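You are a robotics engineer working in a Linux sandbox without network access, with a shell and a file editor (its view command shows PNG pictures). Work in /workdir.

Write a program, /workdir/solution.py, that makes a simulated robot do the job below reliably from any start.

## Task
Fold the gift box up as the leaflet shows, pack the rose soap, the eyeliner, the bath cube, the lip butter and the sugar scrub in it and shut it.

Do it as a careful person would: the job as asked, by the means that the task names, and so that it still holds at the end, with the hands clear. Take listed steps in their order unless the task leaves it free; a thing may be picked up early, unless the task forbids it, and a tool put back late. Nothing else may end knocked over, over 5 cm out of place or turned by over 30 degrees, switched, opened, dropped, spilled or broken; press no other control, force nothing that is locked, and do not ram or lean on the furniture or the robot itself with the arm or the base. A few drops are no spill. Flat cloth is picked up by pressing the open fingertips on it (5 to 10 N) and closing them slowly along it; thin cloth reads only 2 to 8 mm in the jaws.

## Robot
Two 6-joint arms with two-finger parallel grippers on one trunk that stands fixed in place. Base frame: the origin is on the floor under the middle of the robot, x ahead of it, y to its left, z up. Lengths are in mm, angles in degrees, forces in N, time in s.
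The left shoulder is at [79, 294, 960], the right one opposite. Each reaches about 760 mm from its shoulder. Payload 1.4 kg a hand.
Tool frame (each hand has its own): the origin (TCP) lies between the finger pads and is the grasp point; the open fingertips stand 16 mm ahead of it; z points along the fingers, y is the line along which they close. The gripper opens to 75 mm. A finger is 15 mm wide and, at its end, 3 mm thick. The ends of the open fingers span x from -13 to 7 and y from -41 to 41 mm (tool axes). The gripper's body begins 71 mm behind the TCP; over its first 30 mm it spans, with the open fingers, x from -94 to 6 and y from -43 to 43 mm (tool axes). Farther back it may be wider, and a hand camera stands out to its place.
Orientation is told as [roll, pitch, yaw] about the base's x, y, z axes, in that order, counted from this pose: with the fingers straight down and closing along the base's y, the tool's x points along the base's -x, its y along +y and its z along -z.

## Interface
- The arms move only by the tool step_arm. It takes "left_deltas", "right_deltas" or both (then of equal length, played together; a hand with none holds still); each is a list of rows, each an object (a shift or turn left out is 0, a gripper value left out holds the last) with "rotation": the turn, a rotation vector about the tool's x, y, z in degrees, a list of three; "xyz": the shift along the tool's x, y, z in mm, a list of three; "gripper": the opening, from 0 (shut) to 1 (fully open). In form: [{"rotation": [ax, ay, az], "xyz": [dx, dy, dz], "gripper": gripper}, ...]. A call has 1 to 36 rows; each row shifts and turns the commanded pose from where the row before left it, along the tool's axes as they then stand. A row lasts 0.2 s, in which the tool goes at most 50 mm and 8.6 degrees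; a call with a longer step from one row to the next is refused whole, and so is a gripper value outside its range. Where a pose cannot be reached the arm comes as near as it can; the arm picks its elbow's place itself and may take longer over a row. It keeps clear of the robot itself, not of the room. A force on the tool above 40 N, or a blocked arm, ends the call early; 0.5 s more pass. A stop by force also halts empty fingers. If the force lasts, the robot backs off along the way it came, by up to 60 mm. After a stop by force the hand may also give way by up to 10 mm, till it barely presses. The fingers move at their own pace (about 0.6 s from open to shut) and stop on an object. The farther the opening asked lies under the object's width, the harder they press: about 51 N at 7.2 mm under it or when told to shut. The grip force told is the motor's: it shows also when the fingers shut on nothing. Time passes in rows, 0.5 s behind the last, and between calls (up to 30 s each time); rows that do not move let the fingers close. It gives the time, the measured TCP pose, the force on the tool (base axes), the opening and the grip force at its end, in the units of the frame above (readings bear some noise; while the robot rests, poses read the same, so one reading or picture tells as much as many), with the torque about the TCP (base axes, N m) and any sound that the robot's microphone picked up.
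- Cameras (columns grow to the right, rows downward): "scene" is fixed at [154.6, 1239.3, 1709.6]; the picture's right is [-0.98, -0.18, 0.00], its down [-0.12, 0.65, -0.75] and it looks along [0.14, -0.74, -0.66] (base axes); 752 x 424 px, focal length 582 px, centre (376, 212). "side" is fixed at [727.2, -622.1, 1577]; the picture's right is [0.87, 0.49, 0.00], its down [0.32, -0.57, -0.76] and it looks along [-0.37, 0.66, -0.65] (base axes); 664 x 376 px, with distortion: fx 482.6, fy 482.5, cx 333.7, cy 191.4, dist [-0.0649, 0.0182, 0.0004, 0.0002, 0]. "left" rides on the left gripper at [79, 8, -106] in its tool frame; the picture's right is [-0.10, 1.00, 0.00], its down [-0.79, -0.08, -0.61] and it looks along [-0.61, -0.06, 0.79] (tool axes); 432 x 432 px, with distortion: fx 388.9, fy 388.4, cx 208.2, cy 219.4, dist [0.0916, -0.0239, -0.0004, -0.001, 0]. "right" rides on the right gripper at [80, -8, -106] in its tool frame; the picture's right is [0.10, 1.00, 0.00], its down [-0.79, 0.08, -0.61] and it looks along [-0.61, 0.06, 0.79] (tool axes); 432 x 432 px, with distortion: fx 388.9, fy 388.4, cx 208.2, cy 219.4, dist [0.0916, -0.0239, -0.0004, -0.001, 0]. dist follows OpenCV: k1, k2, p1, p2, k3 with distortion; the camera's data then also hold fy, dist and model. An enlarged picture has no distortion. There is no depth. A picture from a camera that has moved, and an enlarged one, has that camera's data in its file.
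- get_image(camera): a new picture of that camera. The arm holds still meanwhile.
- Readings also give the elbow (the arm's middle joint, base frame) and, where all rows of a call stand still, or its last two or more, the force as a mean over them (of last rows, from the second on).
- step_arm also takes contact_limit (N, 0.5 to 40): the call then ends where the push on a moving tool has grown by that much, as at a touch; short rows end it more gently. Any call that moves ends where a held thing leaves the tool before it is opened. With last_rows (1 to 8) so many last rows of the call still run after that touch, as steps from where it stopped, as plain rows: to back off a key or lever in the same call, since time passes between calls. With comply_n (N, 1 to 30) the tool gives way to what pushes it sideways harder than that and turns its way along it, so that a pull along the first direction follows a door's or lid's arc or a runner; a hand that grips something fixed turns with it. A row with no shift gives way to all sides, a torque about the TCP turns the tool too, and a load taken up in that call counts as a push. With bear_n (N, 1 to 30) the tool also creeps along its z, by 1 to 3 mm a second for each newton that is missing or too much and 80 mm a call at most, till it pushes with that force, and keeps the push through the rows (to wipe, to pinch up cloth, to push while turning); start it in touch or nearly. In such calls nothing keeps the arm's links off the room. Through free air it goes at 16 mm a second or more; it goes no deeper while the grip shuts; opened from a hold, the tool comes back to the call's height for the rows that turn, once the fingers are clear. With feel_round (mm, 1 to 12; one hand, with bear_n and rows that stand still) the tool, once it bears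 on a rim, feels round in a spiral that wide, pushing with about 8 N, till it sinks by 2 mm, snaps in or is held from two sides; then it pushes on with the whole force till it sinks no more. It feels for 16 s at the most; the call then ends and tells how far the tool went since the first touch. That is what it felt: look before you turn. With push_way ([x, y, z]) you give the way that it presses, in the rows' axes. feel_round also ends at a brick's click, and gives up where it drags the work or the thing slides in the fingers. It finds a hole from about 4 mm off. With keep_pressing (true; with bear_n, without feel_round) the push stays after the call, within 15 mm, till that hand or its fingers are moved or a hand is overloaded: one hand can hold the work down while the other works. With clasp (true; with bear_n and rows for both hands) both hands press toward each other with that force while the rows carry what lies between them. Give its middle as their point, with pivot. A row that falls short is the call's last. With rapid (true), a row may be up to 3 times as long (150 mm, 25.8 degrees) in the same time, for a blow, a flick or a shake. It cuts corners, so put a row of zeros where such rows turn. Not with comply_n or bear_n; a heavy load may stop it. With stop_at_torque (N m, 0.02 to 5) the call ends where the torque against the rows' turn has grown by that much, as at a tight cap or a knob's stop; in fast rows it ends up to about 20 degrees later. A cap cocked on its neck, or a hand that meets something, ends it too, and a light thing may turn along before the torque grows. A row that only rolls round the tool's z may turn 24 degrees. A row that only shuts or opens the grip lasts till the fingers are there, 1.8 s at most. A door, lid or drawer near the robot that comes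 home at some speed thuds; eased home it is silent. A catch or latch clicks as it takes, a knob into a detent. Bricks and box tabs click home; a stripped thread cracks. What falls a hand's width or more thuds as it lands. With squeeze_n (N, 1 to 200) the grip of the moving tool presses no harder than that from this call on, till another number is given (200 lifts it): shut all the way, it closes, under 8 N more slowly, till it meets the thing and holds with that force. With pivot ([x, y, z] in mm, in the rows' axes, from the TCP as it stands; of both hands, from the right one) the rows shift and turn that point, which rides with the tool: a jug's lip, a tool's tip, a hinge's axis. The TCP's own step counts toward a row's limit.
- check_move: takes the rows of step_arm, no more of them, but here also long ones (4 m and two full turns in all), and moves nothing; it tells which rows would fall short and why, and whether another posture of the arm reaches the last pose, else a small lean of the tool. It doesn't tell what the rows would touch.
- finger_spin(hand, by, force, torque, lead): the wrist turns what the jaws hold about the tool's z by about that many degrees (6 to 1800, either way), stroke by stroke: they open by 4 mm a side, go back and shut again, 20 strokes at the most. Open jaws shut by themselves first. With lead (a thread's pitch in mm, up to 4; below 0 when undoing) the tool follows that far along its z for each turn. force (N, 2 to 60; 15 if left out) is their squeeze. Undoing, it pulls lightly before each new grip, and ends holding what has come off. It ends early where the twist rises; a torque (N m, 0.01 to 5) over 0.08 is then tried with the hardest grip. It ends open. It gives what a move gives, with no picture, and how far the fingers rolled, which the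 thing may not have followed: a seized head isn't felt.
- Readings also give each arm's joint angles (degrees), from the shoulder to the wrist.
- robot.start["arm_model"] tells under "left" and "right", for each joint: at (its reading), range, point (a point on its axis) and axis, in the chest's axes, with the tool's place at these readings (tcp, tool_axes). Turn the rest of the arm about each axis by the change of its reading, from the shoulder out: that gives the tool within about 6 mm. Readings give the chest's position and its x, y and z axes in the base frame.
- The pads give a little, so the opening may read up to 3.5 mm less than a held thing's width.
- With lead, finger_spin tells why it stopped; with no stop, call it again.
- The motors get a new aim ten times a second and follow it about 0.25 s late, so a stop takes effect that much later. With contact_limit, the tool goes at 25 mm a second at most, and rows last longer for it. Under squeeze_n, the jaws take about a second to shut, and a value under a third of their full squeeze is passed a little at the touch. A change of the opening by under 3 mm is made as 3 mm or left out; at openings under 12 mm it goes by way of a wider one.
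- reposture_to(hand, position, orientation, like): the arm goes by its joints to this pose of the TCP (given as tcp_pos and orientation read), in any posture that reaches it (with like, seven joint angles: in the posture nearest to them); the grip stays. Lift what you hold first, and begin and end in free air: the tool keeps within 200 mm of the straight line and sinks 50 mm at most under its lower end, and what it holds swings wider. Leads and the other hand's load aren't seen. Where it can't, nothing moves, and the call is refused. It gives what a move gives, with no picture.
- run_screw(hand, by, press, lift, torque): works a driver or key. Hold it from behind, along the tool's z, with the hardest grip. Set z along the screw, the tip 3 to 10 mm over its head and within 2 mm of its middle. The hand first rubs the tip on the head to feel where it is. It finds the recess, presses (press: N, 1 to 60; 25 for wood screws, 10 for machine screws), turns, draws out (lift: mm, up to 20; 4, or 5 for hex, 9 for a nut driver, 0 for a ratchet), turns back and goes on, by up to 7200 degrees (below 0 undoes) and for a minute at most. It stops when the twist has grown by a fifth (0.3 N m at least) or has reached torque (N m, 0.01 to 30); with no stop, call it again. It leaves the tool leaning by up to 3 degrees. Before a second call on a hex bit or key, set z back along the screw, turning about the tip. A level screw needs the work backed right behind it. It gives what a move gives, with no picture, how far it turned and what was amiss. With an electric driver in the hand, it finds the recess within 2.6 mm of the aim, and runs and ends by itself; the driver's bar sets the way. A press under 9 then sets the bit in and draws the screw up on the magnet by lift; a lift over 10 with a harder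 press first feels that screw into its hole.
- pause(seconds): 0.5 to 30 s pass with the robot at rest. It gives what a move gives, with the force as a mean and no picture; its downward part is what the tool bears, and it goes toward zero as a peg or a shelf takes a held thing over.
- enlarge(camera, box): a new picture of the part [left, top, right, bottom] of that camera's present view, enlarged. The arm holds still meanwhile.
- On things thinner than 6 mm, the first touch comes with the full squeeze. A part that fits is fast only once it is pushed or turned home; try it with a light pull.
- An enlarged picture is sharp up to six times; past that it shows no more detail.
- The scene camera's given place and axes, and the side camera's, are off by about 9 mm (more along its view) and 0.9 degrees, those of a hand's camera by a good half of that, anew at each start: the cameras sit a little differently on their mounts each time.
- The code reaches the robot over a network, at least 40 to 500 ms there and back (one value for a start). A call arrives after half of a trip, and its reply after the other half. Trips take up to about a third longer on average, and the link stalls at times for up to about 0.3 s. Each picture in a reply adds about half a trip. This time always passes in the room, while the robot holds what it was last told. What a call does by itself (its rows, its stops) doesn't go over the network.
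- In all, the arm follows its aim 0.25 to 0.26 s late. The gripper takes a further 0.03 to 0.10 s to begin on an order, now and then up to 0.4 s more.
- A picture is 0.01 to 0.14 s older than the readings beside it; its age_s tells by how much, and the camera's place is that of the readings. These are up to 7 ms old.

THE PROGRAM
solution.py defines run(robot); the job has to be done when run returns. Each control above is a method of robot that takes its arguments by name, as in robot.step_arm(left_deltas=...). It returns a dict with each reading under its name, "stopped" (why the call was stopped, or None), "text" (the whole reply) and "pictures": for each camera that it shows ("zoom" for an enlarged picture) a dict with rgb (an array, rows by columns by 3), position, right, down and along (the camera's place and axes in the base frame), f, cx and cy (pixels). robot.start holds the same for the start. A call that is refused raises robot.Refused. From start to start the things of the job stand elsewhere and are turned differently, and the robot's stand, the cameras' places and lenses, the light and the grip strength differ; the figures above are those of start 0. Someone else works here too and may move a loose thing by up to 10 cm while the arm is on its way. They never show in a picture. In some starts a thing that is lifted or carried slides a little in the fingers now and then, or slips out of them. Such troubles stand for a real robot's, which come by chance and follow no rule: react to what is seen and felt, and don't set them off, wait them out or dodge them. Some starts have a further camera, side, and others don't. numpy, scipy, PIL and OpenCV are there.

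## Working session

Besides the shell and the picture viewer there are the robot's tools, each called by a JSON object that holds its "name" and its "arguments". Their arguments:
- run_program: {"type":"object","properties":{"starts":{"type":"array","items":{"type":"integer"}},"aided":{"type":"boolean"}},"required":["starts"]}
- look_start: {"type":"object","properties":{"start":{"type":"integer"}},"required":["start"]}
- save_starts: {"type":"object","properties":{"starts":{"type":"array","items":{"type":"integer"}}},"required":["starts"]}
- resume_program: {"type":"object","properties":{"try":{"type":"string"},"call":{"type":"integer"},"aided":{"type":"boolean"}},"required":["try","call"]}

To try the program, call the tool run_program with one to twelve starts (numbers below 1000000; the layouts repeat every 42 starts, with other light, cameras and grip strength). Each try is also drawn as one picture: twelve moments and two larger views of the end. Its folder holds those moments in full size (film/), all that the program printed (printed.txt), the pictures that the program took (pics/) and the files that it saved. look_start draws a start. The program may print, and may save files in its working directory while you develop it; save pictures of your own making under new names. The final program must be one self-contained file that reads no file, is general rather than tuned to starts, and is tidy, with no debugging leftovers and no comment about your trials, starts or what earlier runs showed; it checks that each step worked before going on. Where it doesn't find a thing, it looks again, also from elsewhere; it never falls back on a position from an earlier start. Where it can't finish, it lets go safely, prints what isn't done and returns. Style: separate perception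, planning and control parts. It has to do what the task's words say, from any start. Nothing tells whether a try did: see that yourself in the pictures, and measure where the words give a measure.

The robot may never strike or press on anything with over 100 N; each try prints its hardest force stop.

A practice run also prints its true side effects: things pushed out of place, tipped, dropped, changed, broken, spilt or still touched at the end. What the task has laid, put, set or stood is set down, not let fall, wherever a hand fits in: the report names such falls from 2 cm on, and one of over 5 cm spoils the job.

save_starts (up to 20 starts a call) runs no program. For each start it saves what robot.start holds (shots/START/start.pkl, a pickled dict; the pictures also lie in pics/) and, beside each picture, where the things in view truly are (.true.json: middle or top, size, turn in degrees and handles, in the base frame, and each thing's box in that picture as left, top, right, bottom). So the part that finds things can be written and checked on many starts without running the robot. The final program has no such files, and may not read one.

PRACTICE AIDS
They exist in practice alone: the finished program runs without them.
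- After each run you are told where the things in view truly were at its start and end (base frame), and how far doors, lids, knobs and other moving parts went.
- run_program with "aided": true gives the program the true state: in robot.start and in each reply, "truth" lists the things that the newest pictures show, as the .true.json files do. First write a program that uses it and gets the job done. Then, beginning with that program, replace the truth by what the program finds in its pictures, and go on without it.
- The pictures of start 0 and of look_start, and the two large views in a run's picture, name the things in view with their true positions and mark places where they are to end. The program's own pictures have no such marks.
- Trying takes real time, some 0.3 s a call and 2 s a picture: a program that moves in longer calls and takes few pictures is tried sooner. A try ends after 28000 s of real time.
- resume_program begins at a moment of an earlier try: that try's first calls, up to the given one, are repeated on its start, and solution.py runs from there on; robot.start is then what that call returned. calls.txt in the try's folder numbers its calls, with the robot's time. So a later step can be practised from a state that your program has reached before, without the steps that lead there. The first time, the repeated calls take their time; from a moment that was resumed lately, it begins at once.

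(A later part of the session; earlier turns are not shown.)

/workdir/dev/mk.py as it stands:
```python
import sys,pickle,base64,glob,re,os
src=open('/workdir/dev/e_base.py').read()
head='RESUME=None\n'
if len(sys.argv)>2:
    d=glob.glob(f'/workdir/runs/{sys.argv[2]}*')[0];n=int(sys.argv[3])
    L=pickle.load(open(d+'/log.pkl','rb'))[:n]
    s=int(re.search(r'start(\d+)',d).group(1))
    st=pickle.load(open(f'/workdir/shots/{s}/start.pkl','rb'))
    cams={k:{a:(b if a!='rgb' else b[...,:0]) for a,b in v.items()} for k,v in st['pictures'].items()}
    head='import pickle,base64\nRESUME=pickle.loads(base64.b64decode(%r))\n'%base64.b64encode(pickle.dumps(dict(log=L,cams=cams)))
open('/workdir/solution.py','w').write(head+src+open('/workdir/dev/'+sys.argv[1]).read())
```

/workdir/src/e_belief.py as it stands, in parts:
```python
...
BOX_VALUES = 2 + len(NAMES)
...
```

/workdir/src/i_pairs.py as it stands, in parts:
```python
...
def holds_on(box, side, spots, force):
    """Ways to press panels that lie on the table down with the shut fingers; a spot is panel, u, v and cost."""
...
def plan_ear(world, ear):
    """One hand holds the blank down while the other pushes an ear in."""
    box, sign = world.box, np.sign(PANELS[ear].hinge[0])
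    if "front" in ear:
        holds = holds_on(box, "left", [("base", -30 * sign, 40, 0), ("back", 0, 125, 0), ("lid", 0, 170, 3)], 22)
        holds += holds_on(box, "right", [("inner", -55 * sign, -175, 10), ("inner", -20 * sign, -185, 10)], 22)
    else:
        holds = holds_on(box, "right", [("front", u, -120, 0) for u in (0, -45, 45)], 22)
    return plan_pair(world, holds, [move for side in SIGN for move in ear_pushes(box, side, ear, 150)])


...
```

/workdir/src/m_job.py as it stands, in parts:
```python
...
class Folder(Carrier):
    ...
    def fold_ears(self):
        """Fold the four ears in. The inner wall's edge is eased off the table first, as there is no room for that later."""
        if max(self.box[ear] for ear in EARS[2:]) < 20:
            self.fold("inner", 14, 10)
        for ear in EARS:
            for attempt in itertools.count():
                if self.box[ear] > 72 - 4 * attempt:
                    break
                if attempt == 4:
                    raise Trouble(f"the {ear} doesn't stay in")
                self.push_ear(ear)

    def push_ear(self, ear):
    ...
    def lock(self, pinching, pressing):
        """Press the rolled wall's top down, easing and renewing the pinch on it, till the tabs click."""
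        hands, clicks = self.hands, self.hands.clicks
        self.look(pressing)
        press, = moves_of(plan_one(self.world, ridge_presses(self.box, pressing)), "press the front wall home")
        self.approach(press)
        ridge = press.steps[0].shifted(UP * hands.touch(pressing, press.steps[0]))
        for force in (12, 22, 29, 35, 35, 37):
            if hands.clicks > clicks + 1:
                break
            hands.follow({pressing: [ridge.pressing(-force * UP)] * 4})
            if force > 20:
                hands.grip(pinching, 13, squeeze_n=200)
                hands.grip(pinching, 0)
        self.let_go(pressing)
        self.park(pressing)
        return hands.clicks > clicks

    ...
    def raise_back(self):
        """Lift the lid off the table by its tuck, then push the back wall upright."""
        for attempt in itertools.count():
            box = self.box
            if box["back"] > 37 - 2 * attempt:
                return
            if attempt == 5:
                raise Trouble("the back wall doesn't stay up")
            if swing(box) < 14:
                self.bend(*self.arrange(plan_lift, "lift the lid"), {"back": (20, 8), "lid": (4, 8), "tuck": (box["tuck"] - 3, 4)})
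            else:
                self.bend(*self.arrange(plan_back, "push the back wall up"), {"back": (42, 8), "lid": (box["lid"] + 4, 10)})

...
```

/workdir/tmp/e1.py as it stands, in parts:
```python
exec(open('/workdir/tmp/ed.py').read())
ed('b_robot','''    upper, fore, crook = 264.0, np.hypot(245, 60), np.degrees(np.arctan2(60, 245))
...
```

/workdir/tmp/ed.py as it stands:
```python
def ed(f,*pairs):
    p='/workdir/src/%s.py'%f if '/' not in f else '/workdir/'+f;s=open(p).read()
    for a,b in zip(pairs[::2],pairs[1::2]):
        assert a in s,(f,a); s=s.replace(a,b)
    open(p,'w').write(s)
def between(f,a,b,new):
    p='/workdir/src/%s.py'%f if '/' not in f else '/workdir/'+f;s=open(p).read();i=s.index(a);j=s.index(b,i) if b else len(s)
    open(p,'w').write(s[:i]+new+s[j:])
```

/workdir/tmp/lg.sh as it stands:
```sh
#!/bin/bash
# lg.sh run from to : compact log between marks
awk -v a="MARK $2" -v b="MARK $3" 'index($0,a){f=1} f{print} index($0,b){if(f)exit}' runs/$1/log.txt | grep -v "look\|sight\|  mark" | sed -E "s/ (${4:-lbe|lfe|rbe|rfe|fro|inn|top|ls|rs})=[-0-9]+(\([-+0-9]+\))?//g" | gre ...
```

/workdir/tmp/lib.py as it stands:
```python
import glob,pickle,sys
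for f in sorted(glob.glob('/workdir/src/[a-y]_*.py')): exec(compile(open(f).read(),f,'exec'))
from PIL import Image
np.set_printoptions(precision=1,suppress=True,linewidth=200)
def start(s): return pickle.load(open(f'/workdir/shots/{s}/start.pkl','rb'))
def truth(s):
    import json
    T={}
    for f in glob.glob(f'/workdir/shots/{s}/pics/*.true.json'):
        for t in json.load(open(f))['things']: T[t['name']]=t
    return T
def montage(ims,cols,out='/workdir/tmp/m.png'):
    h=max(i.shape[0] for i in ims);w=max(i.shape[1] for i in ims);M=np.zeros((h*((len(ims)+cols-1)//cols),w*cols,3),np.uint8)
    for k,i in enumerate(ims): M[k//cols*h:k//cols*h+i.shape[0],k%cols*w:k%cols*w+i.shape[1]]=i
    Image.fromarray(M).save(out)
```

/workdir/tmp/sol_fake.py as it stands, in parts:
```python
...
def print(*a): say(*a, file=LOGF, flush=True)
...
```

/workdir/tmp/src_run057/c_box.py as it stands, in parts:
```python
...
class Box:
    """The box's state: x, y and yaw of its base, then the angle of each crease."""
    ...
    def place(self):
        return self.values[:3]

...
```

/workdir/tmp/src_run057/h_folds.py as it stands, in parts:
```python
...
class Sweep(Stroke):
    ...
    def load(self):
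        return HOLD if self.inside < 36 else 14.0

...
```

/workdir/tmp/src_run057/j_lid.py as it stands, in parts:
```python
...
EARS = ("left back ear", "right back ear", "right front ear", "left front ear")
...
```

```bash
cd /workdir && cat tmp/t98.py; python3 tmp/t98.py "05[37]" | cut -c1-140 | head -120
```

```text
import glob,re,pickle,numpy as np,sys
R=[]
for d in sorted(glob.glob('/workdir/runs/%s_*/dev.pkl'%sys.argv[1])):
    L=open(d[:-7]+'log.txt').read()
    if 'MARK fold_sides' not in L: continue
    L=L[L.index('MARK fold_sides'):];L=L[:L.index('MARK fold_ears')] if 'MARK fold_ears' in L else L
    M={c:pickle.loads(m) for c,m in pickle.load(open(d,'rb'))['marks'].items()}
    for m in re.finditer(r'PLAN (\d+) .*\| (.) at \[(.*?)\] z \[(.*?)\] x \[(.*?)\] c(\d+)',L):
        c=int(m[1]);p=np.array(m[3].split(),float);a=max(k for k in M if k<=c);b=min([k for k in M if k>c],default=None)
        if b: R.append((('left' if p[0]<0 else 'right'),('back' if p[1]>0 else 'front'),m[2],int(m[6]),d[14:25],c,m[4],m[5],M[a]['mean'],M[b]['mean']))
exec(open('/workdir/tmp/lib.py').read())
for lr,fb,h,cost,run,c,z,x,a,b in sorted(R,key=lambda r:r[:4]):
    A,B=Box(a[:BOX_VALUES]),Box(b[:BOX_VALUES]);e=f'{lr} {fb} ear';w=lr+' side'
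    if cost>9 or B[e]<75 or abs(B[w]-A[w])>9 or np.abs(B.place-A.place).max()>5: print(lr[0]+fb[0],h,'c%d'%cost,run[:3],run[-2:],c,'z',z.replace(' ','').replace('0.',' .'),'x',x.replace(' ','').replace('0.',' .'),'ear %.0f>%.0f wall %.0f>%.0f'%(A[e],B[e],A[w],B[w]),A.place.astype(int),'mv%.0f'%np.abs(B.place-A.place).max())
import collections;print(collections.Counter((r[0][0]+r[1][0]+r[2],r[3]//5*5) for r in R))
lb l c11 057 67 181 z  . .-1. x  .3- .9 . ear -0>84 wall 84>76 [388 240   7] mv0
lb l c12 053 46 196 z  .3- .2- .9 x - .1-1. .2 ear -0>88 wall 84>81 [407 139  10] mv0
lb l c12 057 64 247 z  .1 .-1. x  .-1.- . ear 0>83 wall 85>79 [355 153   0] mv0
lb l c13 053 47 232 z  .1- .-1. x - .-1. . ear -1>90 wall 80>77 [371 146  -1] mv0
lb l c14 057 72 277 z  .3- .-1. x - .3- .9- .1 ear 4>17 wall 85>84 [430 104   9] mv17
lb l c18 057 60 326 z  . .-1. x  .-1. . ear 0>13 wall 85>85 [358 135   4] mv14
lb l c23 057 72 261 z - .2- .1-1. x  .8 .5- .2 ear 0>4 wall 85>85 [408 111  18] mv22
lf r c11 053 51 395 z  .1- .-1. x 1.- .2 .1 ear 0>87 wall 78>81 [436  95  -9] mv0
lf r c12 057 63 313 z  .3- .-1. x  .8- .5 .2 ear 0>92 wall 76>84 [391 134   9] mv0
lf r c13 053 50 372 z  .1 .1-1. x  .9- .5 . ear 0>91 wall 77>81 [396 181   9] mv0
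lf r c13 057 64 327 z  .1 .1-1. x  .9- .5 . ear -0>84 wall 79>80 [415 134   0] mv1
lf r c13 057 66 303 z  .1 .1-1. x  .9- .5 . ear -0>93 wall 77>81 [412 133   9] mv2
lf r c13 057 73 317 z  .1 .1-1. x  .9- .5 . ear -1>85 wall 76>76 [414 133   0] mv0
lf r c13 057 74 381 z  .1 .1-1. x  .9- .5 . ear -0>87 wall 76>74 [414 137   0] mv0
lf r c15 057 70 236 z  . .-1. x 1.- .2 . ear -1>55 wall 78>81 [401 113  -4] mv3
lf r c17 053 48 248 z - . .1-1. x  .9- .5- .1 ear 1>90 wall 77>82 [393 135   0] mv0
lf r c17 053 57 286 z - . .1-1. x  .9- .5- .1 ear -0>92 wall 77>80 [394 136   0] mv0
lf r c17 053 61 285 z - .1 .-1. x 1.- .2- .1 ear -0>84 wall 78>77 [392 139  -1] mv0
lf r c17 057 62 246 z - . .1-1. x  .9- .5- .1 ear 0>90 wall 78>80 [392 133   0] mv0
lf r c17 057 69 340 z - . .1-1. x  .9- .5- .1 ear -1>91 wall 78>83 [394 144   2] mv0
lf r c21 053 52 366 z - .2 .-1. x 1.- .2- .2 ear -0>83 wall 76>75 [399 183  -5] mv1
lf r c22 053 45 253 z - .2 .1-1. x  .8- .5- .2 ear -1>88 wall 78>79 [392 133   0] mv0
lf r c22 053 46 257 z - .2 .1-1. x  .8- .5- .2 ear -0>83 wall 80>78 [376  93   0] mv0
lf r c22 057 67 282 z - .2 .1-1. x  .8- .5- .2 ear -0>86 wall 77>76 [393 132   0] mv0
lf r c22 057 72 367 z - .2 .-1. x 1.- .2- .2 ear -0>86 wall 82>80 [393 134  -9] mv1
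lf r c29 053 58 342 z - .3 .1- .9 x  .8- .5- .4 ear -0>92 wall 78>80 [379  93  -9] mv0
lf r c29 057 60 395 z - .3 .1- .9 x  .8- .5- .4 ear 0>86 wall 79>77 [372 122   0] mv0
lf r c30 053 47 284 z - .3 .1- .9 x  .8- .5- .4 ear -1>83 wall 77>74 [370 146  -2] mv0
lf r c30 053 49 338 z - .3 .1- .9 x  .8- .5- .4 ear -1>86 wall 77>74 [395 136 -19] mv0
lf r c30 053 59 300 z - .3 .1- .9 x  .8- .5- .4 ear -1>92 wall 76>78 [377 138  -2] mv0
rb l c7 053 47 250 z - .1- .-1. x - .6- .8 .1 ear -1>80 wall 86>76 [371 145  -2] mv0
rb l c7 053 59 268 z - .1 .-1. x - .6- .8 .1 ear -1>82 wall 86>72 [377 138  -2] mv0
rb l c8 057 64 267 z - .1 .-1. x - .6- .8 .1 ear -9>80 wall 87>77 [355 153   0] mv0
rb l c8 057 74 338 z - .1- .-1. x - .9- .5 .1 ear 16>69 wall 85>83 [377 183 -15] mv3
rb l c10 053 52 332 z  . .-1. x - .6- .8 . ear 11>81 wall 86>73 [399 183  -5] mv0
rb l c10 053 58 264 z  . .-1. x - .3- .9 . ear -0>87 wall 87>76 [451 124   2] mv0
rb l c10 057 66 265 z  . .-1. x - .6- .8 . ear 11>81 wall 85>76 [361 112 -14] mv0
rb l c10 057 69 308 z - .1 .-1. x - .3- .9 . ear -14>85 wall 90>80 [394 144   2] mv1
rb l c10 057 72 312 z  . .-1. x - .3- .9 . ear -1>86 wall 87>79 [444  87   3] mv1
rb l c11 053 49 297 z  .- .2-1. x - .-1. .2 ear 12>85 wall 86>79 [453 157  -1] mv0
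rb l c11 057 73 230 z  . .-1. x - .3- .9 . ear -1>82 wall 85>79 [434 228   6] mv1
rb l c11 057 74 301 z - .1 .1-1. x - .9- .5 . ear 10>13 wall 86>86 [388 190 -16] mv4
rb l c12 053 45 216 z  . .-1. x - .6- .8 . ear -12>81 wall 89>81 [392 133   0] mv0
rb l c12 057 74 320 z - .1 .1-1. x - .9- .5 . ear 13>16 wall 86>85 [384 190 -15] mv7
rb l c15 057 66 247 z  . .1-1. x - .9- .5- .1 ear 0>11 wall 84>85 [376 115 -18] mv15
rb l c16 057 74 283 z  . .1-1. x - .9- .5- .1 ear 9>10 wall 86>86 [398 191 -19] mv10
rb l c17 053 50 297 z  . .1-1. x - .9- .5- .1 ear -14>8 wall 90>89 [373 226  -8] mv11
rb l c18 057 74 232 z  .1 .-1. x -1.- .2- .1 ear 7>9 wall 86>85 [404 191 -21] mv3
rb l c18 057 74 246 z  .1 .-1. x -1.- .2- .1 ear 9>8 wall 85>86 [402 191 -20] mv4
rb l c19 057 63 264 z  .2- .-1. x - .6- .8- .1 ear -12>82 wall 88>78 [391 136   0] mv1
rb l c20 053 49 278 z  .2 .1-1. x - .8- .5- .2 ear -1>12 wall 85>86 [464 166  -2] mv11
rb l c20 053 52 315 z  .2 .1-1. x - .8- .5- .2 ear -0>11 wall 85>86 [412 185  -9] mv13
rb l c20 057 74 196 z  .1- .1-1. x -1. .2- .1 ear -2>4 wall 85>86 [412 192 -24] mv3
rb l c21 057 74 215 z  .2 .-1. x -1.- .2- .2 ear 4>7 wall 86>86 [409 192 -23] mv4
rf l c10 053 50 334 z - .1- .2-1. x - .7 .7- . ear -13>86 wall 81>75 [362 223  -5] mv0
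rf r c10 053 51 377 z - .1 .2-1. x - .3 .9 .2 ear -0>86 wall 81>78 [436  95  -9] mv0
rf r c11 053 47 269 z - .1 .2-1. x - .3 .9 .2 ear -1>87 wall 76>79 [371 145  -2] mv0
rf r c11 057 70 221 z - .1 .2-1. x - .3 .9 .2 ear 0>86 wall 79>77 [401 113  -4] mv0
rf r c12 053 46 241 z  . .-1. x - .3 .9 . ear -2>91 wall 78>76 [376  93   0] mv0
rf r c12 053 59 284 z - .1 .2-1. x - .3 .9 .2 ear -0>88 wall 72>78 [377 139  -2] mv1
rf r c14 057 60 379 z - .1 .2-1. x - .3 .9 .2 ear -10>85 wall 79>77 [372 122   0] mv0
rf r c15 057 64 282 z - .1 .2-1. x - .3 .9 .2 ear -9>87 wall 77>77 [355 152   0] mv0
rf r c20 053 48 232 z  .1 .2-1. x - .4 .9 .1 ear -0>83 wall 76>74 [393 134   0] mv0
rf r c20 057 74 356 z  .1 .2-1. x - .9- .5- .2 ear -2>83 wall 83>79 [378 180 -16] mv0
rf r c21 053 45 234 z  .2 .-1. x - .3 .9- .1 ear -1>85 wall 81>79 [392 133   0] mv0
rf r c22 053 61 265 z  .1 .2-1. x - .4 .9 .1 ear -9>85 wall 80>78 [391 139  -1] mv0
rf r c29 053 57 271 z  .3 .1- .9 x - .8- .5- .4 ear -1>91 wall 79>85 [394 136   0] mv1
rf r c31 053 52 351 z  .4 .2- .9 x - .8- .5- .4 ear -0>93 wall 73>76 [399 183  -5] mv0
rf r c31 057 62 231 z  .4 .2- .9 x - .8- .5- .4 ear -13>86 wall 81>81 [392 132   0] mv1
rf r c31 057 69 324 z  .4 .2- .9 x - .8- .5- .4 ear -14>87 wall 80>81 [394 143   2] mv1
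Counter({('rbl', 5): 15, ('lbl', 5): 11, ('rbl', 10): 10, ('lbl', 0): 9, ('lfr', 10): 7, ('rfr', 10): 6, ('lfr', 15): 6, ('rbl', 15): 6, ('l
```

```bash
cd /workdir && cat dev2/harness.py dev2/all.py dev2/mk.py | head -150; grep -h "MARK raise_back" -A1 runs/05[37]_*/log.txt | cut -c1-200 | head -10
```

```text
# ---------------- dev harness ----------------
import pickle, time, traceback, sys
np.set_printoptions(precision=1, suppress=True, linewidth=200)
LOGF = open('log.txt', 'w'); say = print
def print(*a): say(*a, file=LOGF, flush=True)
DEV = dict(calls=0, views=[], marks={}, log=[], truth={})
def tname(n): return n.replace('gift box ','').replace(' wall','').replace('wall ','').replace('lid wing','wing').replace('lid flap','tuck')
def short(n): return ''.join(w[0] for w in n.split()) if ' ' in n else n[:3]
_call0 = Hands._call
def _call(self, tool, **a):
    if self.reading['time'] > 3200: raise RuntimeError('dev time limit')
    r = _call0(self, tool, **a); DEV['calls'] += 1
    for t in r.get('truth') or []: DEV['truth'][tname(t['name'])] = dict(t, call=DEV['calls'])
    DEV['log'].append(dict(call=DEV['calls'], tool=tool, r={k: v for k, v in self.reading.items() if k not in ('pictures', 'arm_model')}))
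    if r.get('stopped') or 'out of reach' in r.get('text', ''): print('  STOP', DEV['calls'], str(r['stopped'])[:90], [x[:150] for x in r['text'].split('\n') if 'reach' in x])
    snd = [x for x in r.get('text', '').split('\n') if any(w in x.lower() for w in ('sound', 'click', 'thud', 'heard'))]
    if snd: print('  SOUND', DEV['calls'], snd)
    return r
Hands._call = _call
def tangles(): return {n: t['now'] for n, t in DEV['truth'].items() if 'now' in t}
def tplace():
    g = DEV['truth'].get('gift box'); return np.array([*g['centre'][:2], g['yaw']]) if g else np.zeros(3)
def tstr():
    g = DEV['truth'].get('gift box')
    if not g: return ''
    return '%d,%d,%d%s ' % (*tplace(), ' T%d' % g['tilt'] if g['tilt'] else '') + ' '.join('%s=%.0f%s' % (short(n), a, '' if DEV['truth'][n]['call'] == DEV['calls'] else '?') for n, a in sorted(tangles().items()) if abs(a) > 1.5 and (DEV['truth'][n]['call'] == DEV['calls'] or VERBOSE > 1))
def show(job, side, tag=''):
    h = job.hands; P = h.pose(side); p = job.box.local(P.point); y = P.axes[:, 1]
    print(' ', tag, '#%d t%.0f' % (DEV['calls'], h.reading['time']), side[0], p, 'tilt%.1f' % np.degrees(np.arcsin(y[2] * np.sign(y @ (P.point - job.box.centre)))), 'F', np.round(h.reading[side + '_wrist_force']).astype(int), 'w%.1f/%.0f g%.0f' % (h.width(side), h.jaws[side], h.reading[side + '_grip_force']), '|', tstr())
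VERBOSE = 1
JOB = []
_follow0 = Hands.follow
def _follow(self, ways, **k):
    r = _follow0(self, ways, **k)
    if JOB and VERBOSE > 0 and max(map(len, ways.values())) > 2:
        for side in ways: show(JOB[0], side, sys._getframe(1).f_code.co_name[:6])
    return r
Hands.follow = _follow
_play0 = Hands._play
def _play(self, ways, **k):
    r = _play0(self, ways, **k)
    if not r and 'body' in self.reading['text']:
        for side, w in ways.items():
            d = np.array([beyond_trunk(arm_spheres(side, a, o))[~UPPER_ARM] - RADII[~UPPER_ARM] for a, o in w]); i = d.min(0).argmin()
            print('   trunk', d.min(1), 'sphere', (SPHERE_CENTRE[~UPPER_ARM][i] - ZERO_HAND.point) @ ZERO_HAND.axes, SPHERE_LINK[~UPPER_ARM][i], 'aim', w[-1][0])
    return r
Hands._play = _play
_view0 = Hands._view
def _view(self, name, picture):
    v = _view0(self, name, picture); v.call = DEV['calls']; v.meta = {k: x for k, x in picture.items() if k != 'rgb'}; v.jpg = cv2.imencode('.png', picture['rgb'])[1]
    return v
Hands._view = _view
_update0 = Belief.update
def _update(self, view, *a, **k):
    rec = dict(call=view.call, name=view.name, meta=view.meta, png=view.jpg, postures=view.postures, openings=view.openings, mean=self.mean.copy(), cov=self.covariance.copy(), args=(a, k), group=DEV.get('group'), truth=copy.deepcopy(DEV['truth']))
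    DEV['views'].append(rec); s = _update0(self, view, *a, **k); rec['after'] = self.mean.copy(); rec['share'] = s
    if VERBOSE > 0:
        T = tangles(); d = ' '.join('%s%+.0f' % (short(n), self.box[n] - T[n]) for n in T if n in INDEX and DEV['truth'][n]['call'] == DEV['calls'] and abs(self.box[n] - T[n]) > 4)
        print('  look #%d %s %.2f' % (view.call, view.name, s), self.box.place - tplace(), d)
    return s
Belief.update = _update
def mark(job, tag, quiet=False):
    h = job.hands
    DEV['marks'][DEV['calls']] = pickle.dumps(dict(tag=tag, mean=job.belief.mean, cov=job.belief.covariance, aims=h.aims, trims=h.trims, jaws=h.jaws, truth=DEV['truth'],
        reading={k: v for k, v in h.reading.items() if k not in ('pictures', 'arm_model', 'truth')}, start=DEV['start'],
        gifts=[dict(vars(g)) for g in job.gifts], table=job.table and job.table.reaches, job={k: v for k, v in vars(job).items() if k not in ('belief', 'hands', 'gifts', 'table') and not callable(v)}))
    if quiet: return print('  mark', DEV['calls'])
    print('MARK', tag, DEV['calls'], 't%.0f' % h.reading['time'], 'wall%.0f cpu%.0f' % (time.time() - T0, time.process_time()), tstr())
T0 = time.time()
class _Start:
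    def __init__(s, robot, start): s.robot, s.start, s.Refused = robot, start, robot.Refused
    def __getattr__(s, k): return getattr(s.robot, k)
def begin(robot, cls):
    if RESUME is None:
        st = robot.start
        DEV['start'] = {**{k: v for k, v in st.items() if k not in ('pictures', 'arm_model', 'truth')}, 'pictures': {n: {**p, 'rgb': p['rgb'].shape} for n, p in st['pictures'].items()}}
        for t in st.get('truth') or []: DEV['truth'][tname(t['name'])] = dict(t, call=0)
        return cls(robot)
    R = pickle.loads(RESUME[1]); DEV['calls'] = RESUME[0]; DEV['start'] = R['start']; DEV['truth'] = R['truth']
    job = cls(_Start(robot, {**R['start'], 'pictures': {n: {**p, 'rgb': np.zeros(p['rgb'], np.uint8)} for n, p in R['start']['pictures'].items()}}))
    h = job.hands; h.reading.update(R['reading']); h.reading.update(robot.start); h.aims, h.trims, h.jaws = R['aims'], R['trims'], R['jaws']
    job.belief.mean, job.belief.covariance = R['mean'], R['cov']; vars(job).update(R['job'])
    job.table = Table.__new__(Table); job.table.reaches = R['table']
    for g, d in zip(job.gifts, R['gifts']): vars(g).update(d)
    return job
def true_gifts(job):
    for g in job.gifts:
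        t = DEV['truth'].get(g.name)
        if t: g.place = np.array([*t['centre'][:2], t['yaw']]) + np.r_[(job.box.place - tplace())[:2], 0]; g.level = t['foot_top_z'][0]
def true_angles(job, spread=2):
    for n, a in tangles().items():
        if n in INDEX and abs(job.box[n] - a) > 1.5 and DEV['truth'][n]['call'] == DEV['calls']: job.belief.expect_angle(n, a, spread)
def dump():
    pickle.dump({k: DEV[k] for k in ('views', 'marks', 'log')}, open('dev.pkl', 'wb'))
def wrap_run(body, cls):
    def run(robot):
        try: JOB.append(begin(robot, cls)); body(JOB[0])
        except Exception: print(traceback.format_exc()); say(traceback.format_exc()[-300:])
        finally: dump()
    return run
def snap(job, name, tag, box=None):
    h = job.hands; r = h._call('enlarge', camera=name, box=box) if box else h._call('get_image', camera=name)
    DEV['snaps'] = DEV.get('snaps', 0) + 1
    cv2.imwrite('s%03d_%s.png' % (DEV['snaps'], tag), r['pictures']['zoom' if box else name]['rgb'][..., ::-1])
run = whole(TASKS[:2] if RESUME else ())
import sys,pickle,glob
src=''.join(open(f).read() for f in sorted(glob.glob('/workdir/src/*.py')))
if len(sys.argv)>1:
    res=None
    if len(sys.argv)>2:
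        d=[f'/workdir/runs/{sys.argv[2]}']
        M=pickle.load(open(d[0]+'/dev.pkl','rb'))['marks'];n=int(sys.argv[3]);res=(n,M[n])
    src+=open('/workdir/dev2/harness.py').read()+'RESUME=%r\n'%(res,)+open('/workdir/dev2/common.py').read()+open('/workdir/dev2/'+sys.argv[1]).read()
open('/workdir/solution.py','w').write(src);compile(src,'s','exec')
MARK raise_back 566 t1264 wall2911 cpu229 371,89,10 fro=90 inn=100 lbe=86 lfe=90 ls=89 lid=18 rw=94 top=80 tuc=60
  sight #568 right rs 1.20 [ 399 -230  -77] err [2 0 0] tilt 0 z740
--
MARK raise_back 550 t1270 wall2921 cpu226 377,91,10 bac=39 lbe=86 ls=89 lw=95 rbe=86 rw=91 top=79 tuc=64
  sight #552 right rs 1.20 [ 374 -152  -36] err [2 0 0] tilt 0 z740
--
MARK raise_back 599 t1166 wall2663 cpu110 448,-45,20 bac=38 lbe=89 lfe=90 ls=89 lw=91 lid=17 rbe=84 rw=94 tuc=59
  sight #601 right rs 1.20 [ 391 -199  -47] err [1 0 0] tilt 0 z740
--
MARK raise_back 651 t1485 wall3235 cpu276 393,44,10 inn=91 lbe=88 lfe=90 ls=89 lw=94 rw=87 top=88 tuc=65
```

```bash
cd /workdir && cat dev2/common.py; cat > tmp/t103.py <<'E'
import glob,pickle,sys
exec(open('/workdir/tmp/lib.py').read())
def short(n): return ''.join(w[0] for w in n.split()) if ' ' in n else n[:3]
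for d in sorted(glob.glob('/workdir/runs/%s_*/dev.pkl'%sys.argv[1])):
    M=[pickle.loads(m) for c,m in pickle.load(open(d,'rb'))['marks'].items()]
    for m in M:
        if m['tag']==sys.argv[2]:
            b=Box(m['mean'][:BOX_VALUES]);print(d[14:25],b.place.astype(int),' '.join('%s %.0f/%.0f'%(short(n),b[n],m['truth'].get(n,{}).get('now',-1)) for n in sys.argv[3].split(',')))
E
python3 tmp/t103.py "05[37]" fold_lid_flaps "left back ear,right back ear,left wing,right wing,tuck,top,inner"
```

```text
def mstr(job, m):
    if isinstance(m, Stroke): return '%s %s a%.0f in%.0f top%d lean%d K%.1f' % (type(m).__name__, short(m.flap.creases[-1]), m.angle, m.inside, m.top, m.lean, job.world.stiffness(m.side, m.start))
    p = m.steps[0].pose; return '%s at %s z %s x %s c%.0f' % (m.side[0], job.box.local(p.point).astype(int), np.round(p.axes[:, 2] @ job.box.axes, 1), np.round(p.axes[:, 0] @ job.box.axes, 1), m.cost)
def hook(cls, name, before=None, after=None):
    f = getattr(cls, name)
    def g(job, *a, **k):
        t = time.process_time()
        if before: before(job, *a)
        r = f(job, *a, **k)
        if after: after(job, r, time.process_time() - t, *a)
        return r
    setattr(cls, name, g)
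def fresh(): return {n: a for n, a in tangles().items() if n in INDEX and DEV['truth'][n]['call'] > DEV.get('since', 0)}
RESCUE = False
def _inspect(job):
    DEV['since'] = DEV['calls']; DEV['group'] = DEV['calls']; err = None
    try: _inspect0(job)
    except Trouble as e: err = e
    DEV['group'] = None; T = fresh(); bad = {n: job.box[n] - a for n, a in T.items() if abs(job.box[n] - a) > 5}; d = job.box.place - tplace()
    print('SEEN', 'n%d' % sum(v['call'] > DEV['since'] for v in DEV['views']), '%d,%d,%d' % tuple(job.box.place), ' '.join('%s=%.0f' % (short(n), job.box[n]) + ('(%+.0f)' % (job.box[n] - T[n]) if abs(job.box[n] - T.get(n, job.box[n])) > 2 else '') for n in sorted(NAMES[1:]) if abs(job.box[n]) > 5 or n in bad))
    if T and (bad or err or np.abs(d).max() > 20):
        print('WRONG', err, bad, d)
        if RESCUE:
            for n, a in T.items():
                if n in bad or job.belief.spread(n) > 3: job.belief.expect_angle(n, a, 1.5)
            job.belief.expect(place=tplace() + getattr(job, 'off', 0), shift=3); job.look('scene'); job.look_well(job.idle, (220, 380)); err = None
    elif T: job.off = d
    if err: raise err
    if not job.busy: mark(job, 'seen', True)
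_inspect0 = Worker.inspect; Worker.inspect = _inspect
_init0 = Trouble.__init__
def _tinit(self, *a): Exception.__init__(self, *a); print('TROUBLE', DEV['calls'], *a)
Trouble.__init__ = _tinit
TASKS = 'find_box find_gifts fold_sides fold_ears roll_front fold_lid_flaps raise_back pack shut'.split()
for _n in TASKS: hook(Folder, _n, after=lambda job, r, t, n=_n: mark(job, n))
hook(Folder, 'arrange', after=lambda job, r, t, p, work: print('PLAN', DEV['calls'], '%.0fs' % t, ' | '.join(mstr(job, m) for m in r)))
hook(Folder, 'slide', before=lambda job, m: print('SLIDE', job.box.place, m.boxes[-1].place, m.work[:1], mstr(job, m)))
def gerr(job, g, place):
    t = DEV['truth'].get(g.name)
    return '' if not t or place is None else 'err %s tilt %s z%.0f' % (np.r_[place[:2] - t['centre'][:2] - getattr(job, 'off', np.zeros(3))[:2], 0 if g.round else wrap(place[2] - t['yaw'], 180)].astype(int), t['tilt'], t['foot_top_z'][0])
def _sight(job, r, t, g, view):
    print('  sight #%d' % view.call, view.name, short(g.name), '%.2f' % r[0], None if r[1] is None else r[1].astype(int), gerr(job, g, r[1]))
    DEV['views'].append(dict(call=view.call, name=view.name, meta=view.meta, png=view.jpg, postures=view.postures, openings=view.openings, mean=job.belief.mean.copy(), cov=job.belief.covariance.copy(), truth=copy.deepcopy(DEV['truth']), gift=g.name, leaflet=job.leaflet, found=r))
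hook(Carrier, 'sight', after=_sight)
hook(Carrier, 'reach_for', after=lambda job, r, t, g, *a: print('CARRY', DEV['calls'], g.name, r[0].side, r[0].across, r[0].lean, g.place.astype(int), r[1].astype(int)))
hook(Carrier, 'carry', after=lambda job, *a: mark(job, 'carried', True))
hook(Hands, 'grip', after=lambda h, r, t, side, o: show(JOB[0], side, 'grip'))
_run0 = run
def whole(skip=(), stop=None):
    def body(job):
        globals()['Folder'] = lambda robot: job
        for n in list(skip) + (TASKS[TASKS.index(stop):] if stop else []): setattr(job, n, lambda: None)
        _run0(job.hands.robot); print('END t%.0f' % job.hands.reading['time'], tstr())
    return wrap_run(body, Folder)
053_start45 [393  47   0] lbe 87/86 rbe 80/80 lw 94/93 rw 95/94 tuc 64/64 top 91/80 inn 89/99
053_start46 [394  89   0] lbe 86/86 rbe 86/85 lw 95/95 rw 92/91 tuc 65/64 top 90/79 inn 91/100
053_start47 [453 -39  20] lbe 90/88 rbe 81/80 lw 92/92 rw 95/94 tuc 63/63 top 91/82 inn 89/97
053_start49 [386 175  -9] lbe 88/87 rbe 84/84 lw 95/94 rw 89/87 tuc 66/65 top 90/88 inn 90/91
053_start50 [395 132   0] lbe 86/85 rbe 83/82 lw 87/86 rw 94/93 tuc 65/64 top 91/87 inn 89/92
053_start51 [436   1   0] lbe 85/84 rbe 83/83 lw 93/93 rw 87/86 tuc 65/64 top 90/82 inn 90/98
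053_start52 [419 185  -9] lbe 89/88 rbe 81/81 lw 98/98 rw 84/83 tuc 68/67 top 90/82 inn 90/97
053_start57 [387 130   1] lbe 88/88 rbe 83/82 lw 96/95 rw 84/83 tuc 69/70 top 91/88 inn 89/92
053_start58 [416  48   0] lbe 86/85 rbe 87/87 lw 94/94 rw 90/90 tuc 64/64 top 90/81 inn 90/98
053_start59 [432  -1  19] lbe 88/87 rbe 79/79 lw 88/87 rw 95/95 tuc 65/64 top 91/80 inn 90/100
053_start61 [473 -47  20] lbe 87/86 rbe 84/84 lw 86/85 rw 94/92 tuc 64/63 top 92/87 inn 88/92
057_start60 [394  87   0] lbe 84/83 rbe 84/83 lw 96/95 rw 90/89 tuc 66/66 top 90/80 inn 90/99
057_start62 [393  46 -10] lbe 87/86 rbe 80/80 lw 96/96 rw 93/92 tuc 67/66 top 91/88 inn 88/91
057_start63 [372 132   0] lbe 86/85 rbe 81/80 lw 95/95 rw 85/84 tuc 65/64 top 91/81 inn 89/98
057_start64 [412 123   2] lbe 83/82 rbe 80/79 lw 96/95 rw 87/86 tuc 65/63 top 91/88 inn 88/91
057_start66 [394  89   0] lbe 87/86 rbe 81/80 lw 93/92 rw 90/89 tuc 67/66 top 90/81 inn 90/98
057_start67 [414 115  10] lbe 86/85 rbe 84/83 lw 96/95 rw 100/84 tuc 67/66 top 90/78 inn 90/101
057_start69 [417 -44  19] lbe 85/84 rbe 84/84 lw 93/93 rw 95/94 tuc 66/66 top 90/82 inn 90/97
057_start70 [412  48   0] lbe 87/86 rbe 83/82 lw 96/95 rw 94/92 tuc 64/64 top 92/86 inn 88/93
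057_start71 [417 139   1] lbe 86/85 rbe 84/83 lw 98/98 rw 87/86 tuc 65/64 top 90/86 inn 89/93
057_start72 [442 -45  18] lbe 87/86 rbe 85/85 lw 97/97 rw 95/94 tuc 63/63 top 91/82 inn 89/97
057_start73 [418 132   0] lbe 87/87 rbe 83/83 lw 96/96 rw 96/95 tuc 67/67 top 91/84 inn 89/95
057_start74 [412  87   0] lbe 85/85 rbe 69/68 lw 96/96 rw 93/93 tuc 66/66 top 90/88 inn 89/91
```

```bash
cd /workdir && for d in runs/057_start60 runs/057_start62 runs/057_start67 runs/057_start70 runs/053_start45 runs/053_start49; do echo $d; grep -n "^  lock\|^  grip\|SOUND" $d/log.txt | cut -c1-175 | sed 's/lbe=[0-9]* //;s/lfe=[0-9]* //;s/rbe=[0-9]* //;s/rfe=[0-9]* //;s/[lr]s=[0-9]* //g'; done
```

```text
runs/057_start60
333:  lock #493 t915 l [ 72.  -82.8  61.2] tilt-0.3 F [-1  1 11] w0.0/0 g38 | 398,134,0 fro=90 inn=120 top=60
334:  lock #494 t916 l [ 70.3 -82.7  60.4] tilt-0.6 F [ 1  0 24] w0.0/0 g39 | 397,134,0 fro=90 inn=120 top=60
335:  SOUND 495 ['heard: click, click']
336:  grip #495 t918 r [-42.1 -89.6  18.4] tilt1.1 F [0 2 0] w13.4/13 g1 | 397,133,1 fro=90 inn=99 top=82
337:  grip #496 t919 r [-42.4 -89.6  17.9] tilt1.6 F [-1  0  0] w8.9/0 g50 | 395,132,1 fro=90 inn=99 top=82
runs/057_start62
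260:  lock #314 t601 l [ 71.5 -79.8  60.5] tilt0.2 F [ 1 -2 16] w0.0/0 g43 | 388,134,0 fro=90 inn=120 top=60
261:  lock #315 t602 l [ 68.9 -81.   59.2] tilt-0.8 F [ 2 -1 26] w0.0/0 g43 | 388,134,0 fro=90 inn=119 top=60
262:  grip #316 t604 r [-38.8 -82.9  19.6] tilt-0.2 F [-1  0  2] w12.5/13 g1 | 387,133,1 fro=90 inn=106 top=70
263:  grip #317 t605 r [-39.4 -83.9  18.9] tilt0.2 F [-1  0  1] w8.6/0 g56 | 387,133,1 fro=90 inn=108 top=72
264:  lock #318 t606 l [ 67.4 -80.7  54.2] tilt-1.4 F [ 2  0 28] w0.0/0 g43 | 387,133,1 fro=90 inn=108 top=72
265:  SOUND 319 ['heard: click, click']
266:  grip #319 t608 r [-41.7 -88.4  16.5] tilt0.9 F [0 0 0] w12.7/13 g1 | 385,132,2 fro=90 inn=91 top=90
267:  grip #320 t609 r [-41.6 -86.8  16.8] tilt1.1 F [-1  0  0] w8.9/0 g57 | 385,131,2 fro=90 inn=90 top=90
runs/057_start67
273:  lock #358 t818 l [ 72.6 -83.1  61.2] tilt0.1 F [ 3 -1 12] w0.0/0 g39 | 399,133,1 fro=90 inn=120 top=60
274:  lock #359 t820 l [ 73.5 -83.2  61.7] tilt-0.4 F [-1  3 21] w0.0/0 g38 | 399,133,1 fro=90 inn=120 top=60
275:  SOUND 360 ['heard: click, click']
276:  grip #360 t822 r [-41.2 -90.7  19. ] tilt1.2 F [0 0 2] w13.7/13 g1 | 398,132,1 fro=90 inn=100 top=80
277:  grip #361 t824 r [-41.9 -89.1  18.7] tilt1.3 F [-1  0  1] w8.8/0 g50 | 396,131,2 fro=90 inn=100 top=80
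runs/057_start70
258:  lock #325 t576 l [ 74.7 -79.2  60.8] tilt0.1 F [ 2 -1 13] w0.0/0 g44 | 400,118,-5 fro=90 inn=120 top=60
259:  lock #326 t577 l [ 73.8 -80.4  59.8] tilt-0.2 F [-1  1 24] w0.0/0 g44 | 400,118,-5 fro=90 inn=119 top=60
260:  grip #327 t579 r [-46.6 -81.9  26.5] tilt-0.4 F [0 1 1] w12.6/13 g0 | 400,118,-5 fro=90 inn=107 top=69
261:  grip #328 t580 r [-46.5 -82.4  25.6] tilt-0.2 F [-1  0 -1] w8.5/0 g57 | 400,118,-5 fro=90 inn=107 top=73
262:  lock #329 t582 l [ 73.2 -77.6  55.4] tilt-0.5 F [ 0 -2 26] w0.0/0 g45 | 400,118,-5 fro=90 inn=107 top=73
263:  SOUND 330 ['heard: click, click']
264:  grip #330 t583 r [-46.6 -84.4  23.9] tilt-0.2 F [1 1 0] w13.3/13 g0 | 400,118,-5 fro=90 inn=93 top=87
265:  grip #331 t584 r [-46.7 -84.   23.9] tilt-0.3 F [1 0 0] w8.9/0 g58 | 399,117,-5 fro=90 inn=93 top=88
runs/053_start45
260:  lock #330 t679 l [ 73.8 -80.5  62. ] tilt0.1 F [-2  1 11] w0.0/0 g35 | 382,135,1 fro=90 inn=120 top=59
261:  lock #331 t681 l [ 73.5 -78.8  61.6] tilt-0.0 F [-1 -1 24] w0.0/0 g36 | 382,135,1 fro=90 inn=120 top=60
262:  SOUND 332 ['heard: click, click']
263:  grip #332 t682 r [-49.6 -85.1  15.2] tilt1.1 F [ 0 -1  1] w13.7/13 g0 | 381,134,1 fro=90 inn=99 top=81
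264:  grip #333 t684 r [-49.3 -85.1  15.3] tilt1.2 F [0 1 1] w8.7/0 g51 | 380,133,2 fro=90 inn=99 top=82
runs/053_start49
316:  lock #436 t971 l [ 73.1 -80.6  60. ] tilt0.4 F [ 2 -2 14] w0.0/0 g40 | 386,135,-2 fro=90 inn=120 top=60
317:  lock #437 t973 l [ 72.2 -80.3  59.6] tilt0.4 F [ 0  0 23] w0.0/0 g40 | 386,135,-2 fro=90 inn=119 top=60
318:  grip #438 t975 r [-42.4 -84.6  21.3] tilt-0.1 F [0 1 2] w13.5/13 g1 | 385,134,-1 fro=90 inn=107 top=70
319:  grip #439 t976 r [-42.3 -85.5  20.5] tilt0.1 F [0 1 2] w8.6/0 g52 | 385,133,-1 fro=90 inn=108 top=73
320:  lock #440 t978 l [ 70.4 -79.3  56.3] tilt-0.7 F [-1  1 28] w0.0/0 g40 | 385,133,-1 fro=90 inn=107 top=73
321:  SOUND 441 ['heard: click, click']
322:  grip #441 t980 r [-46.  -88.8  19.6] tilt1.1 F [-1  0  0] w12.5/13 g1 | 383,132,0 fro=90 inn=91 top=89
323:  grip #442 t981 r [-44.7 -88.3  18.8] tilt1.2 F [-1  0  1] w8.9/0 g52 | 383,131,1 fro=90 inn=91 top=90
```

```bash
cd /workdir && python3 - <<'E'
exec(open('tmp/ed.py').read())
ed('m_job',"            if hands.clicks > clicks + 1:\n","            if force > 30 and hands.clicks > clicks + 1:\n",
"if self.box[ear] > 72 - 4 * attempt:","if self.box[ear] > 80 - 2.5 * attempt:",
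"""        for attempt in itertools.count():
            box = self.box
            if box["back"] > 37 - 2 * attempt:
""","""        for attempt in itertools.count():
            for ear in EARS[:2]:
                if self.box[ear] < 76 and plan_ear(self.world, ear).moves:
                    self.push_ear(ear)
            box = self.box
            if box["back"] > 37 - 2 * attempt:
""",
'"""Lift the lid off the table by its tuck, then push the back wall upright."""','"""Lift the lid off the table by its tuck, then push the back wall upright. An ear that stands out would jam it."""')
ed('i_pairs',"""        holds = holds_on(box, "right", [("front", u, -120, 0) for u in (0, -45, 45)], 22)
""","""        name, v = ("front", -120) if box["front"] < 20 else ("base", -45)
        holds = holds_on(box, "right", [(name, u, v, 0) for u in (0, -45, 45)], 22)
""")
E
for s in 60 69 72; do echo == $s; bash tmp/lg.sh 057_start$s find_box find_gifts | grep "sight\|TROUBLE" | cut -c1-100 | head -60; done
```

```text
== 60
TROUBLE 65 the rose soap can't be found
TROUBLE 107 the rose soap can't be found
TROUBLE 145 the rose soap can't be found
== 69
TROUBLE 61 the rose soap can't be found
== 72
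TROUBLE 80 the lip butter can't be found
```

```bash
cd /workdir && for s in 60 69 72; do echo == $s; sed -n '/MARK find_box/,/MARK find_gifts/p' runs/057_start$s/log.txt | grep "sight\|TROUBLE" | grep -v "0.00 None" | sed 's/ tilt.*//;s/  */ /g;s/sight //' | head -42 | paste - - ; done; cat tmp/t91.py; ls tmp/t9[0-9].py; grep -l find_gift tmp/t*.py
```

```text
== 60
 #33 right rs 0.42 [ 451 -187 -2] err [231 -4 -51]	 #35 right rs 0.36 [422 -31 82] err [202 151 33]
 #37 right rs 0.39 [ 338 -156 -31] err [118 26 -80]	 #39 right rs 0.47 [497 34 -83] err [277 217 47]
 #41 right rs 0.34 [502 38 -89] err [282 221 41]	 #43 right rs 0.41 [ 283 -436 -3] err [ 63 -253 -52]
 #47 right rs 0.36 [ 330 -405 15] err [ 110 -222 -33]	 #51 right rs 0.46 [499 36 -82] err [279 219 48]
 #53 right rs 0.37 [499 34 -87] err [279 217 43]	 #55 right rs 0.40 [449 -36 9] err [229 146 -39]
 #59 right rs 0.35 [492 78 5] err [272 261 -43]	 #61 right rs 0.32 [435 395 76] err [215 578 27]
 #63 right rs 0.30 [418 411 50] err [198 594 1]	 #65 left rs 0.28 [485 130 -8] err [265 313 -57]
TROUBLE 65 the rose soap can't be found	 #75 right rs 0.39 [283 5 -73] err [ 63 188 57]
 #77 right rs 0.44 [ 445 -152 -75] err [225 30 55]	 #79 right rs 0.57 [ 379 -129 -21] err [159 53 -70]
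 #81 right rs 0.39 [ 445 -105 63] err [225 77 14]	 #83 right rs 0.30 [362 -82 21] err [142 100 -27]
 #87 right rs 0.43 [ 362 -246 -84] err [142 -63 46]	 #89 right rs 0.45 [ 452 -344 77] err [ 232 -161 28]
 #91 right rs 0.42 [ 362 -406 12] err [ 142 -223 -36]	 #95 right rs 0.32 [232 129 83] err [ 12 312 34]
 #97 right rs 0.37 [448 -33 2] err [228 149 -46]	 #99 right rs 0.30 [ 876 -388 -60] err [ 656 -205 70]
 #101 right rs 0.35 [492 82 7] err [272 265 -41]	 #103 left rs 0.30 [459 250 8] err [239 433 -40]
 #105 left rs 0.38 [471 254 -81] err [251 437 49]	 #107 left rs 0.31 [487 83 -9] err [267 266 -58]
TROUBLE 107 the rose soap can't be found	 #117 right rs 0.39 [450 -33 -88] err [230 149 42]
 #119 right rs 0.35 [497 36 -75] err [277 219 55]	 #121 right rs 0.30 [496 57 -2] err [276 240 -51]
 #123 right rs 0.39 [ 367 -246 -85] err [147 -63 45]	 #125 right rs 0.36 [ 431 -167 74] err [211 15 25]
 #127 right rs 0.36 [ 370 -385 14] err [ 150 -202 -34]	 #133 right rs 0.32 [ 688 -437 -8] err [ 468 -254 -57]
 #135 right rs 0.30 [249 15 -52] err [ 29 198 78]	 #137 right rs 0.32 [447 331 -25] err [227 514 -74]
 #139 right rs 0.32 [471 224 -1] err [251 407 -50]	 #141 left rs 0.36 [485 94 9] err [265 277 -39]
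== 69
 #26 scene rs 0.36 [207 302 4] err [-75 464 6]	 #29 scene rs 0.36 [198 298 -85] err [-84 460 -83]
 #33 right rs 0.39 [538 -21 25] err [255 140 27]	 #35 right rs 0.34 [ 456 -281 -31] err [ 173 -119 -29]
 #37 right rs 0.35 [554 68 -56] err [271 230 -54]	 #39 right rs 0.38 [ 394 -373 -6] err [ 111 -211 -4]
 #41 right rs 0.33 [369 -35 -59] err [ 86 126 -57]	 #43 right rs 0.43 [ 288 -360 6] err [ 5 -198 8]
 #45 right rs 0.40 [555 71 -59] err [272 233 -57]	 #47 right rs 0.34 [558 69 -60] err [275 231 -58]
 #49 right rs 0.32 [ 439 -349 -73] err [ 156 -187 -71]	 #51 right rs 0.37 [ 470 -293 71] err [ 187 -131 73]
 #53 right rs 0.36 [170 110 70] err [-112 272 72]	 #55 right rs 0.40 [ 450 -323 -69] err [ 167 -161 -67]
 #57 left rs 0.35 [500 162 38] err [217 324 40]	 #59 left rs 0.31 [566 95 70] err [283 257 72]
 #61 left rs 0.32 [500 153 -46] err [217 315 -44]	TROUBLE 61 the rose soap can't be found
 #64 scene rs 0.36 [197 298 -85] err [-85 460 -83]	 #67 scene rs 0.36 [207 303 4] err [-75 465 6]
 #71 right rs 0.34 [443 -70 -58] err [160 91 -56]	 #73 right rs 0.36 [ 403 -368 -88] err [ 120 -206 -86]
 #75 right rs 0.34 [318 -96 52] err [35 65 54]	 #77 right rs 0.51 [ 325 -355 -2] err [ 42 -193 0]
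 #79 right rs 0.35 [ 273 -375 45] err [ -9 -213 47]	 #81 right rs 0.35 [564 72 -59] err [281 234 -57]
 #83 right rs 0.35 [ 399 -406 -8] err [ 116 -244 -6]	 #85 right rs 0.34 [455 229 18] err [172 391 20]
 #87 right rs 0.46 [ 479 -323 -5] err [ 196 -161 -3]	 #89 right rs 0.60 [ 491 -320 -9] err [ 208 -158 -7]
 #91 right rs 0.60 [ 274 -164 0] err [-8 -2 2]	 #93 right rs 1.00 [ 272 -162 -2] err [-10 0 0]
 #101 right bc 0.56 [ 440 -129 -91] err [-4 -4 88]	 #103 right bc 0.99 [ 435 -128 -90] err [-9 -3 89]
 #123 right lb 0.40 [ 213 -219 0] err [ -47 -169 0]	 #125 right lb 0.51 [256 -51 0] err [-4 -1 0]
 #127 right lb 1.00 [252 -51 0] err [-8 -1 0]	 #128 scene ss 0.28 [134 111 0] err [-457 338 0]
 #131 scene ss 0.29 [116 73 0] err [-475 300 0]	 #135 right ss 1.00 [ 582 -231 0] err [-9 -4 0]
 #137 right ss 1.00 [ 581 -232 0] err [-10 -5 0]	 #138 scene eye 0.33 [166 105 -36] err [-311 362 16]
== 72
 #26 scene rs 0.40 [545 36 -71] err [229 163 -74]	 #29 scene rs 0.40 [544 37 -71] err [228 164 -74]
 #33 right rs 0.36 [422 -87 0] err [106 39 -3]	 #35 right rs 0.35 [ 329 -135 -83] err [ 13 -8 -86]
 #37 right rs 0.38 [511 -57 7] err [195 69 4]	 #39 right rs 0.97 [ 314 -121 3] err [-1 5 0]
 #41 right rs 1.00 [ 314 -123 3] err [-1 3 0]	 #42 scene bc 0.93 [ 282 -224 -51] err [-2 1 -3]
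 #44 right bc 1.00 [ 285 -224 -47] err [0 1 0]	 #45 scene lb 0.18 [ 220 -268 0] err [16 4 0]
 #48 scene lb 0.10 [ 217 -269 0] err [13 3 0]	TROUBLE 80 the lip butter can't be found
 #83 scene rs 0.56 [ 308 -119 38] err [-7 7 35]	 #85 right rs 1.20 [ 314 -122 3] err [-1 4 0]
 #86 scene bc 1.07 [ 281 -222 -49] err [-3 3 -1]	 #88 right bc 1.19 [ 284 -223 -47] err [0 2 0]
 #89 scene lb 0.13 [ 219 -265 0] err [15 7 0]	 #92 scene lb 0.10 [ 216 -267 0] err [12 5 0]
 #108 right lb 0.39 [ 204 -270 0] err [0 2 0]	 #112 right lb 1.00 [ 202 -272 0] err [-1 0 0]
 #114 right lb 1.00 [ 203 -271 0] err [0 1 0]	 #115 scene ss 1.00 [ 400 -252 0] err [0 2 0]
 #117 right ss 1.00 [ 401 -251 0] err [0 3 0]	 #118 scene eye 0.61 [175 398 -24] err [-308 753 -82]
 #120 left eye 0.43 [166 316 -68] err [-317 671 53]	 #123 scene eye 0.93 [ 474 -336 49] err [-9 18 -8]
 #125 right eye 0.99 [ 483 -352 57] err [0 2 0]	
exec(open('/workdir/tmp/lib.py').read())
import sys
run=sys.argv[1];calls=list(map(int,sys.argv[2:]))
D=pickle.load(open(f'/workdir/runs/{run}/dev.pkl','rb'));ims=[]
G={g.name:g for g in all_gifts()}
for v in D['views']:
    if v['call'] in calls:
        im=cv2.imdecode(v['png'],1).copy();pic=dict(v['meta'],rgb=im);V=View(v['name'],pic,v['postures'],v['openings'])
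        cam=V.camera(v['mean'][BLOCKS[v['name']]])[0]
        for n,g in G.items():
            t=v['truth'].get(n)
            if t:
                P=put(g.rim()[0],np.r_[t['centre'][:2],t['yaw']]);P[:,2]=t['foot_top_z'][1]
                for p in cam.project(P): cv2.circle(im,tuple(p.astype(int)),1,(0,255,0),-1)
        if v.get('gift') and v['found'][1] is not None:
            g=G[v['gift']];P=put(g.rim()[0],v['found'][1]);P[:,2]=v['found'][2]+g.size[2]
            for p in cam.project(P): cv2.circle(im,tuple(p.astype(int)),1,(0,0,255),-1)
        box=Box(v['mean'][:BOX_VALUES]);E=Edges.of(box,cam.position)
        for p,d in zip(cam.project(E.points),cam.depth(E.points)):
            if d>30 and abs(p).max()<2000: cv2.circle(im,tuple(p.astype(int)),1,(255,255,0),-1)
        cv2.putText(im,f"{v['call']} {v.get('gift')} {v['found'][0] if v.get('gift') else 0:.2f}",(5,18),0,.6,(0,255,255),2);ims.append(im)
montage(ims,3)
for l in D['log']:
    if l['call'] in calls: print(l['call'],l['r'].get('chest position'),l['r'].get('chest axes'),l['r']['right_tcp_pos'],hand_pose('right',np.delete(l['r']['right_joint angles'],2)).backed(16).point)
tmp/t90.py
tmp/t91.py
tmp/t92.py
tmp/t93.py
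tmp/t94.py
tmp/t95.py
tmp/t96.py
tmp/t97.py
tmp/t98.py
tmp/t99.py
tmp/t37.py
tmp/t38.py
tmp/t60.py
```

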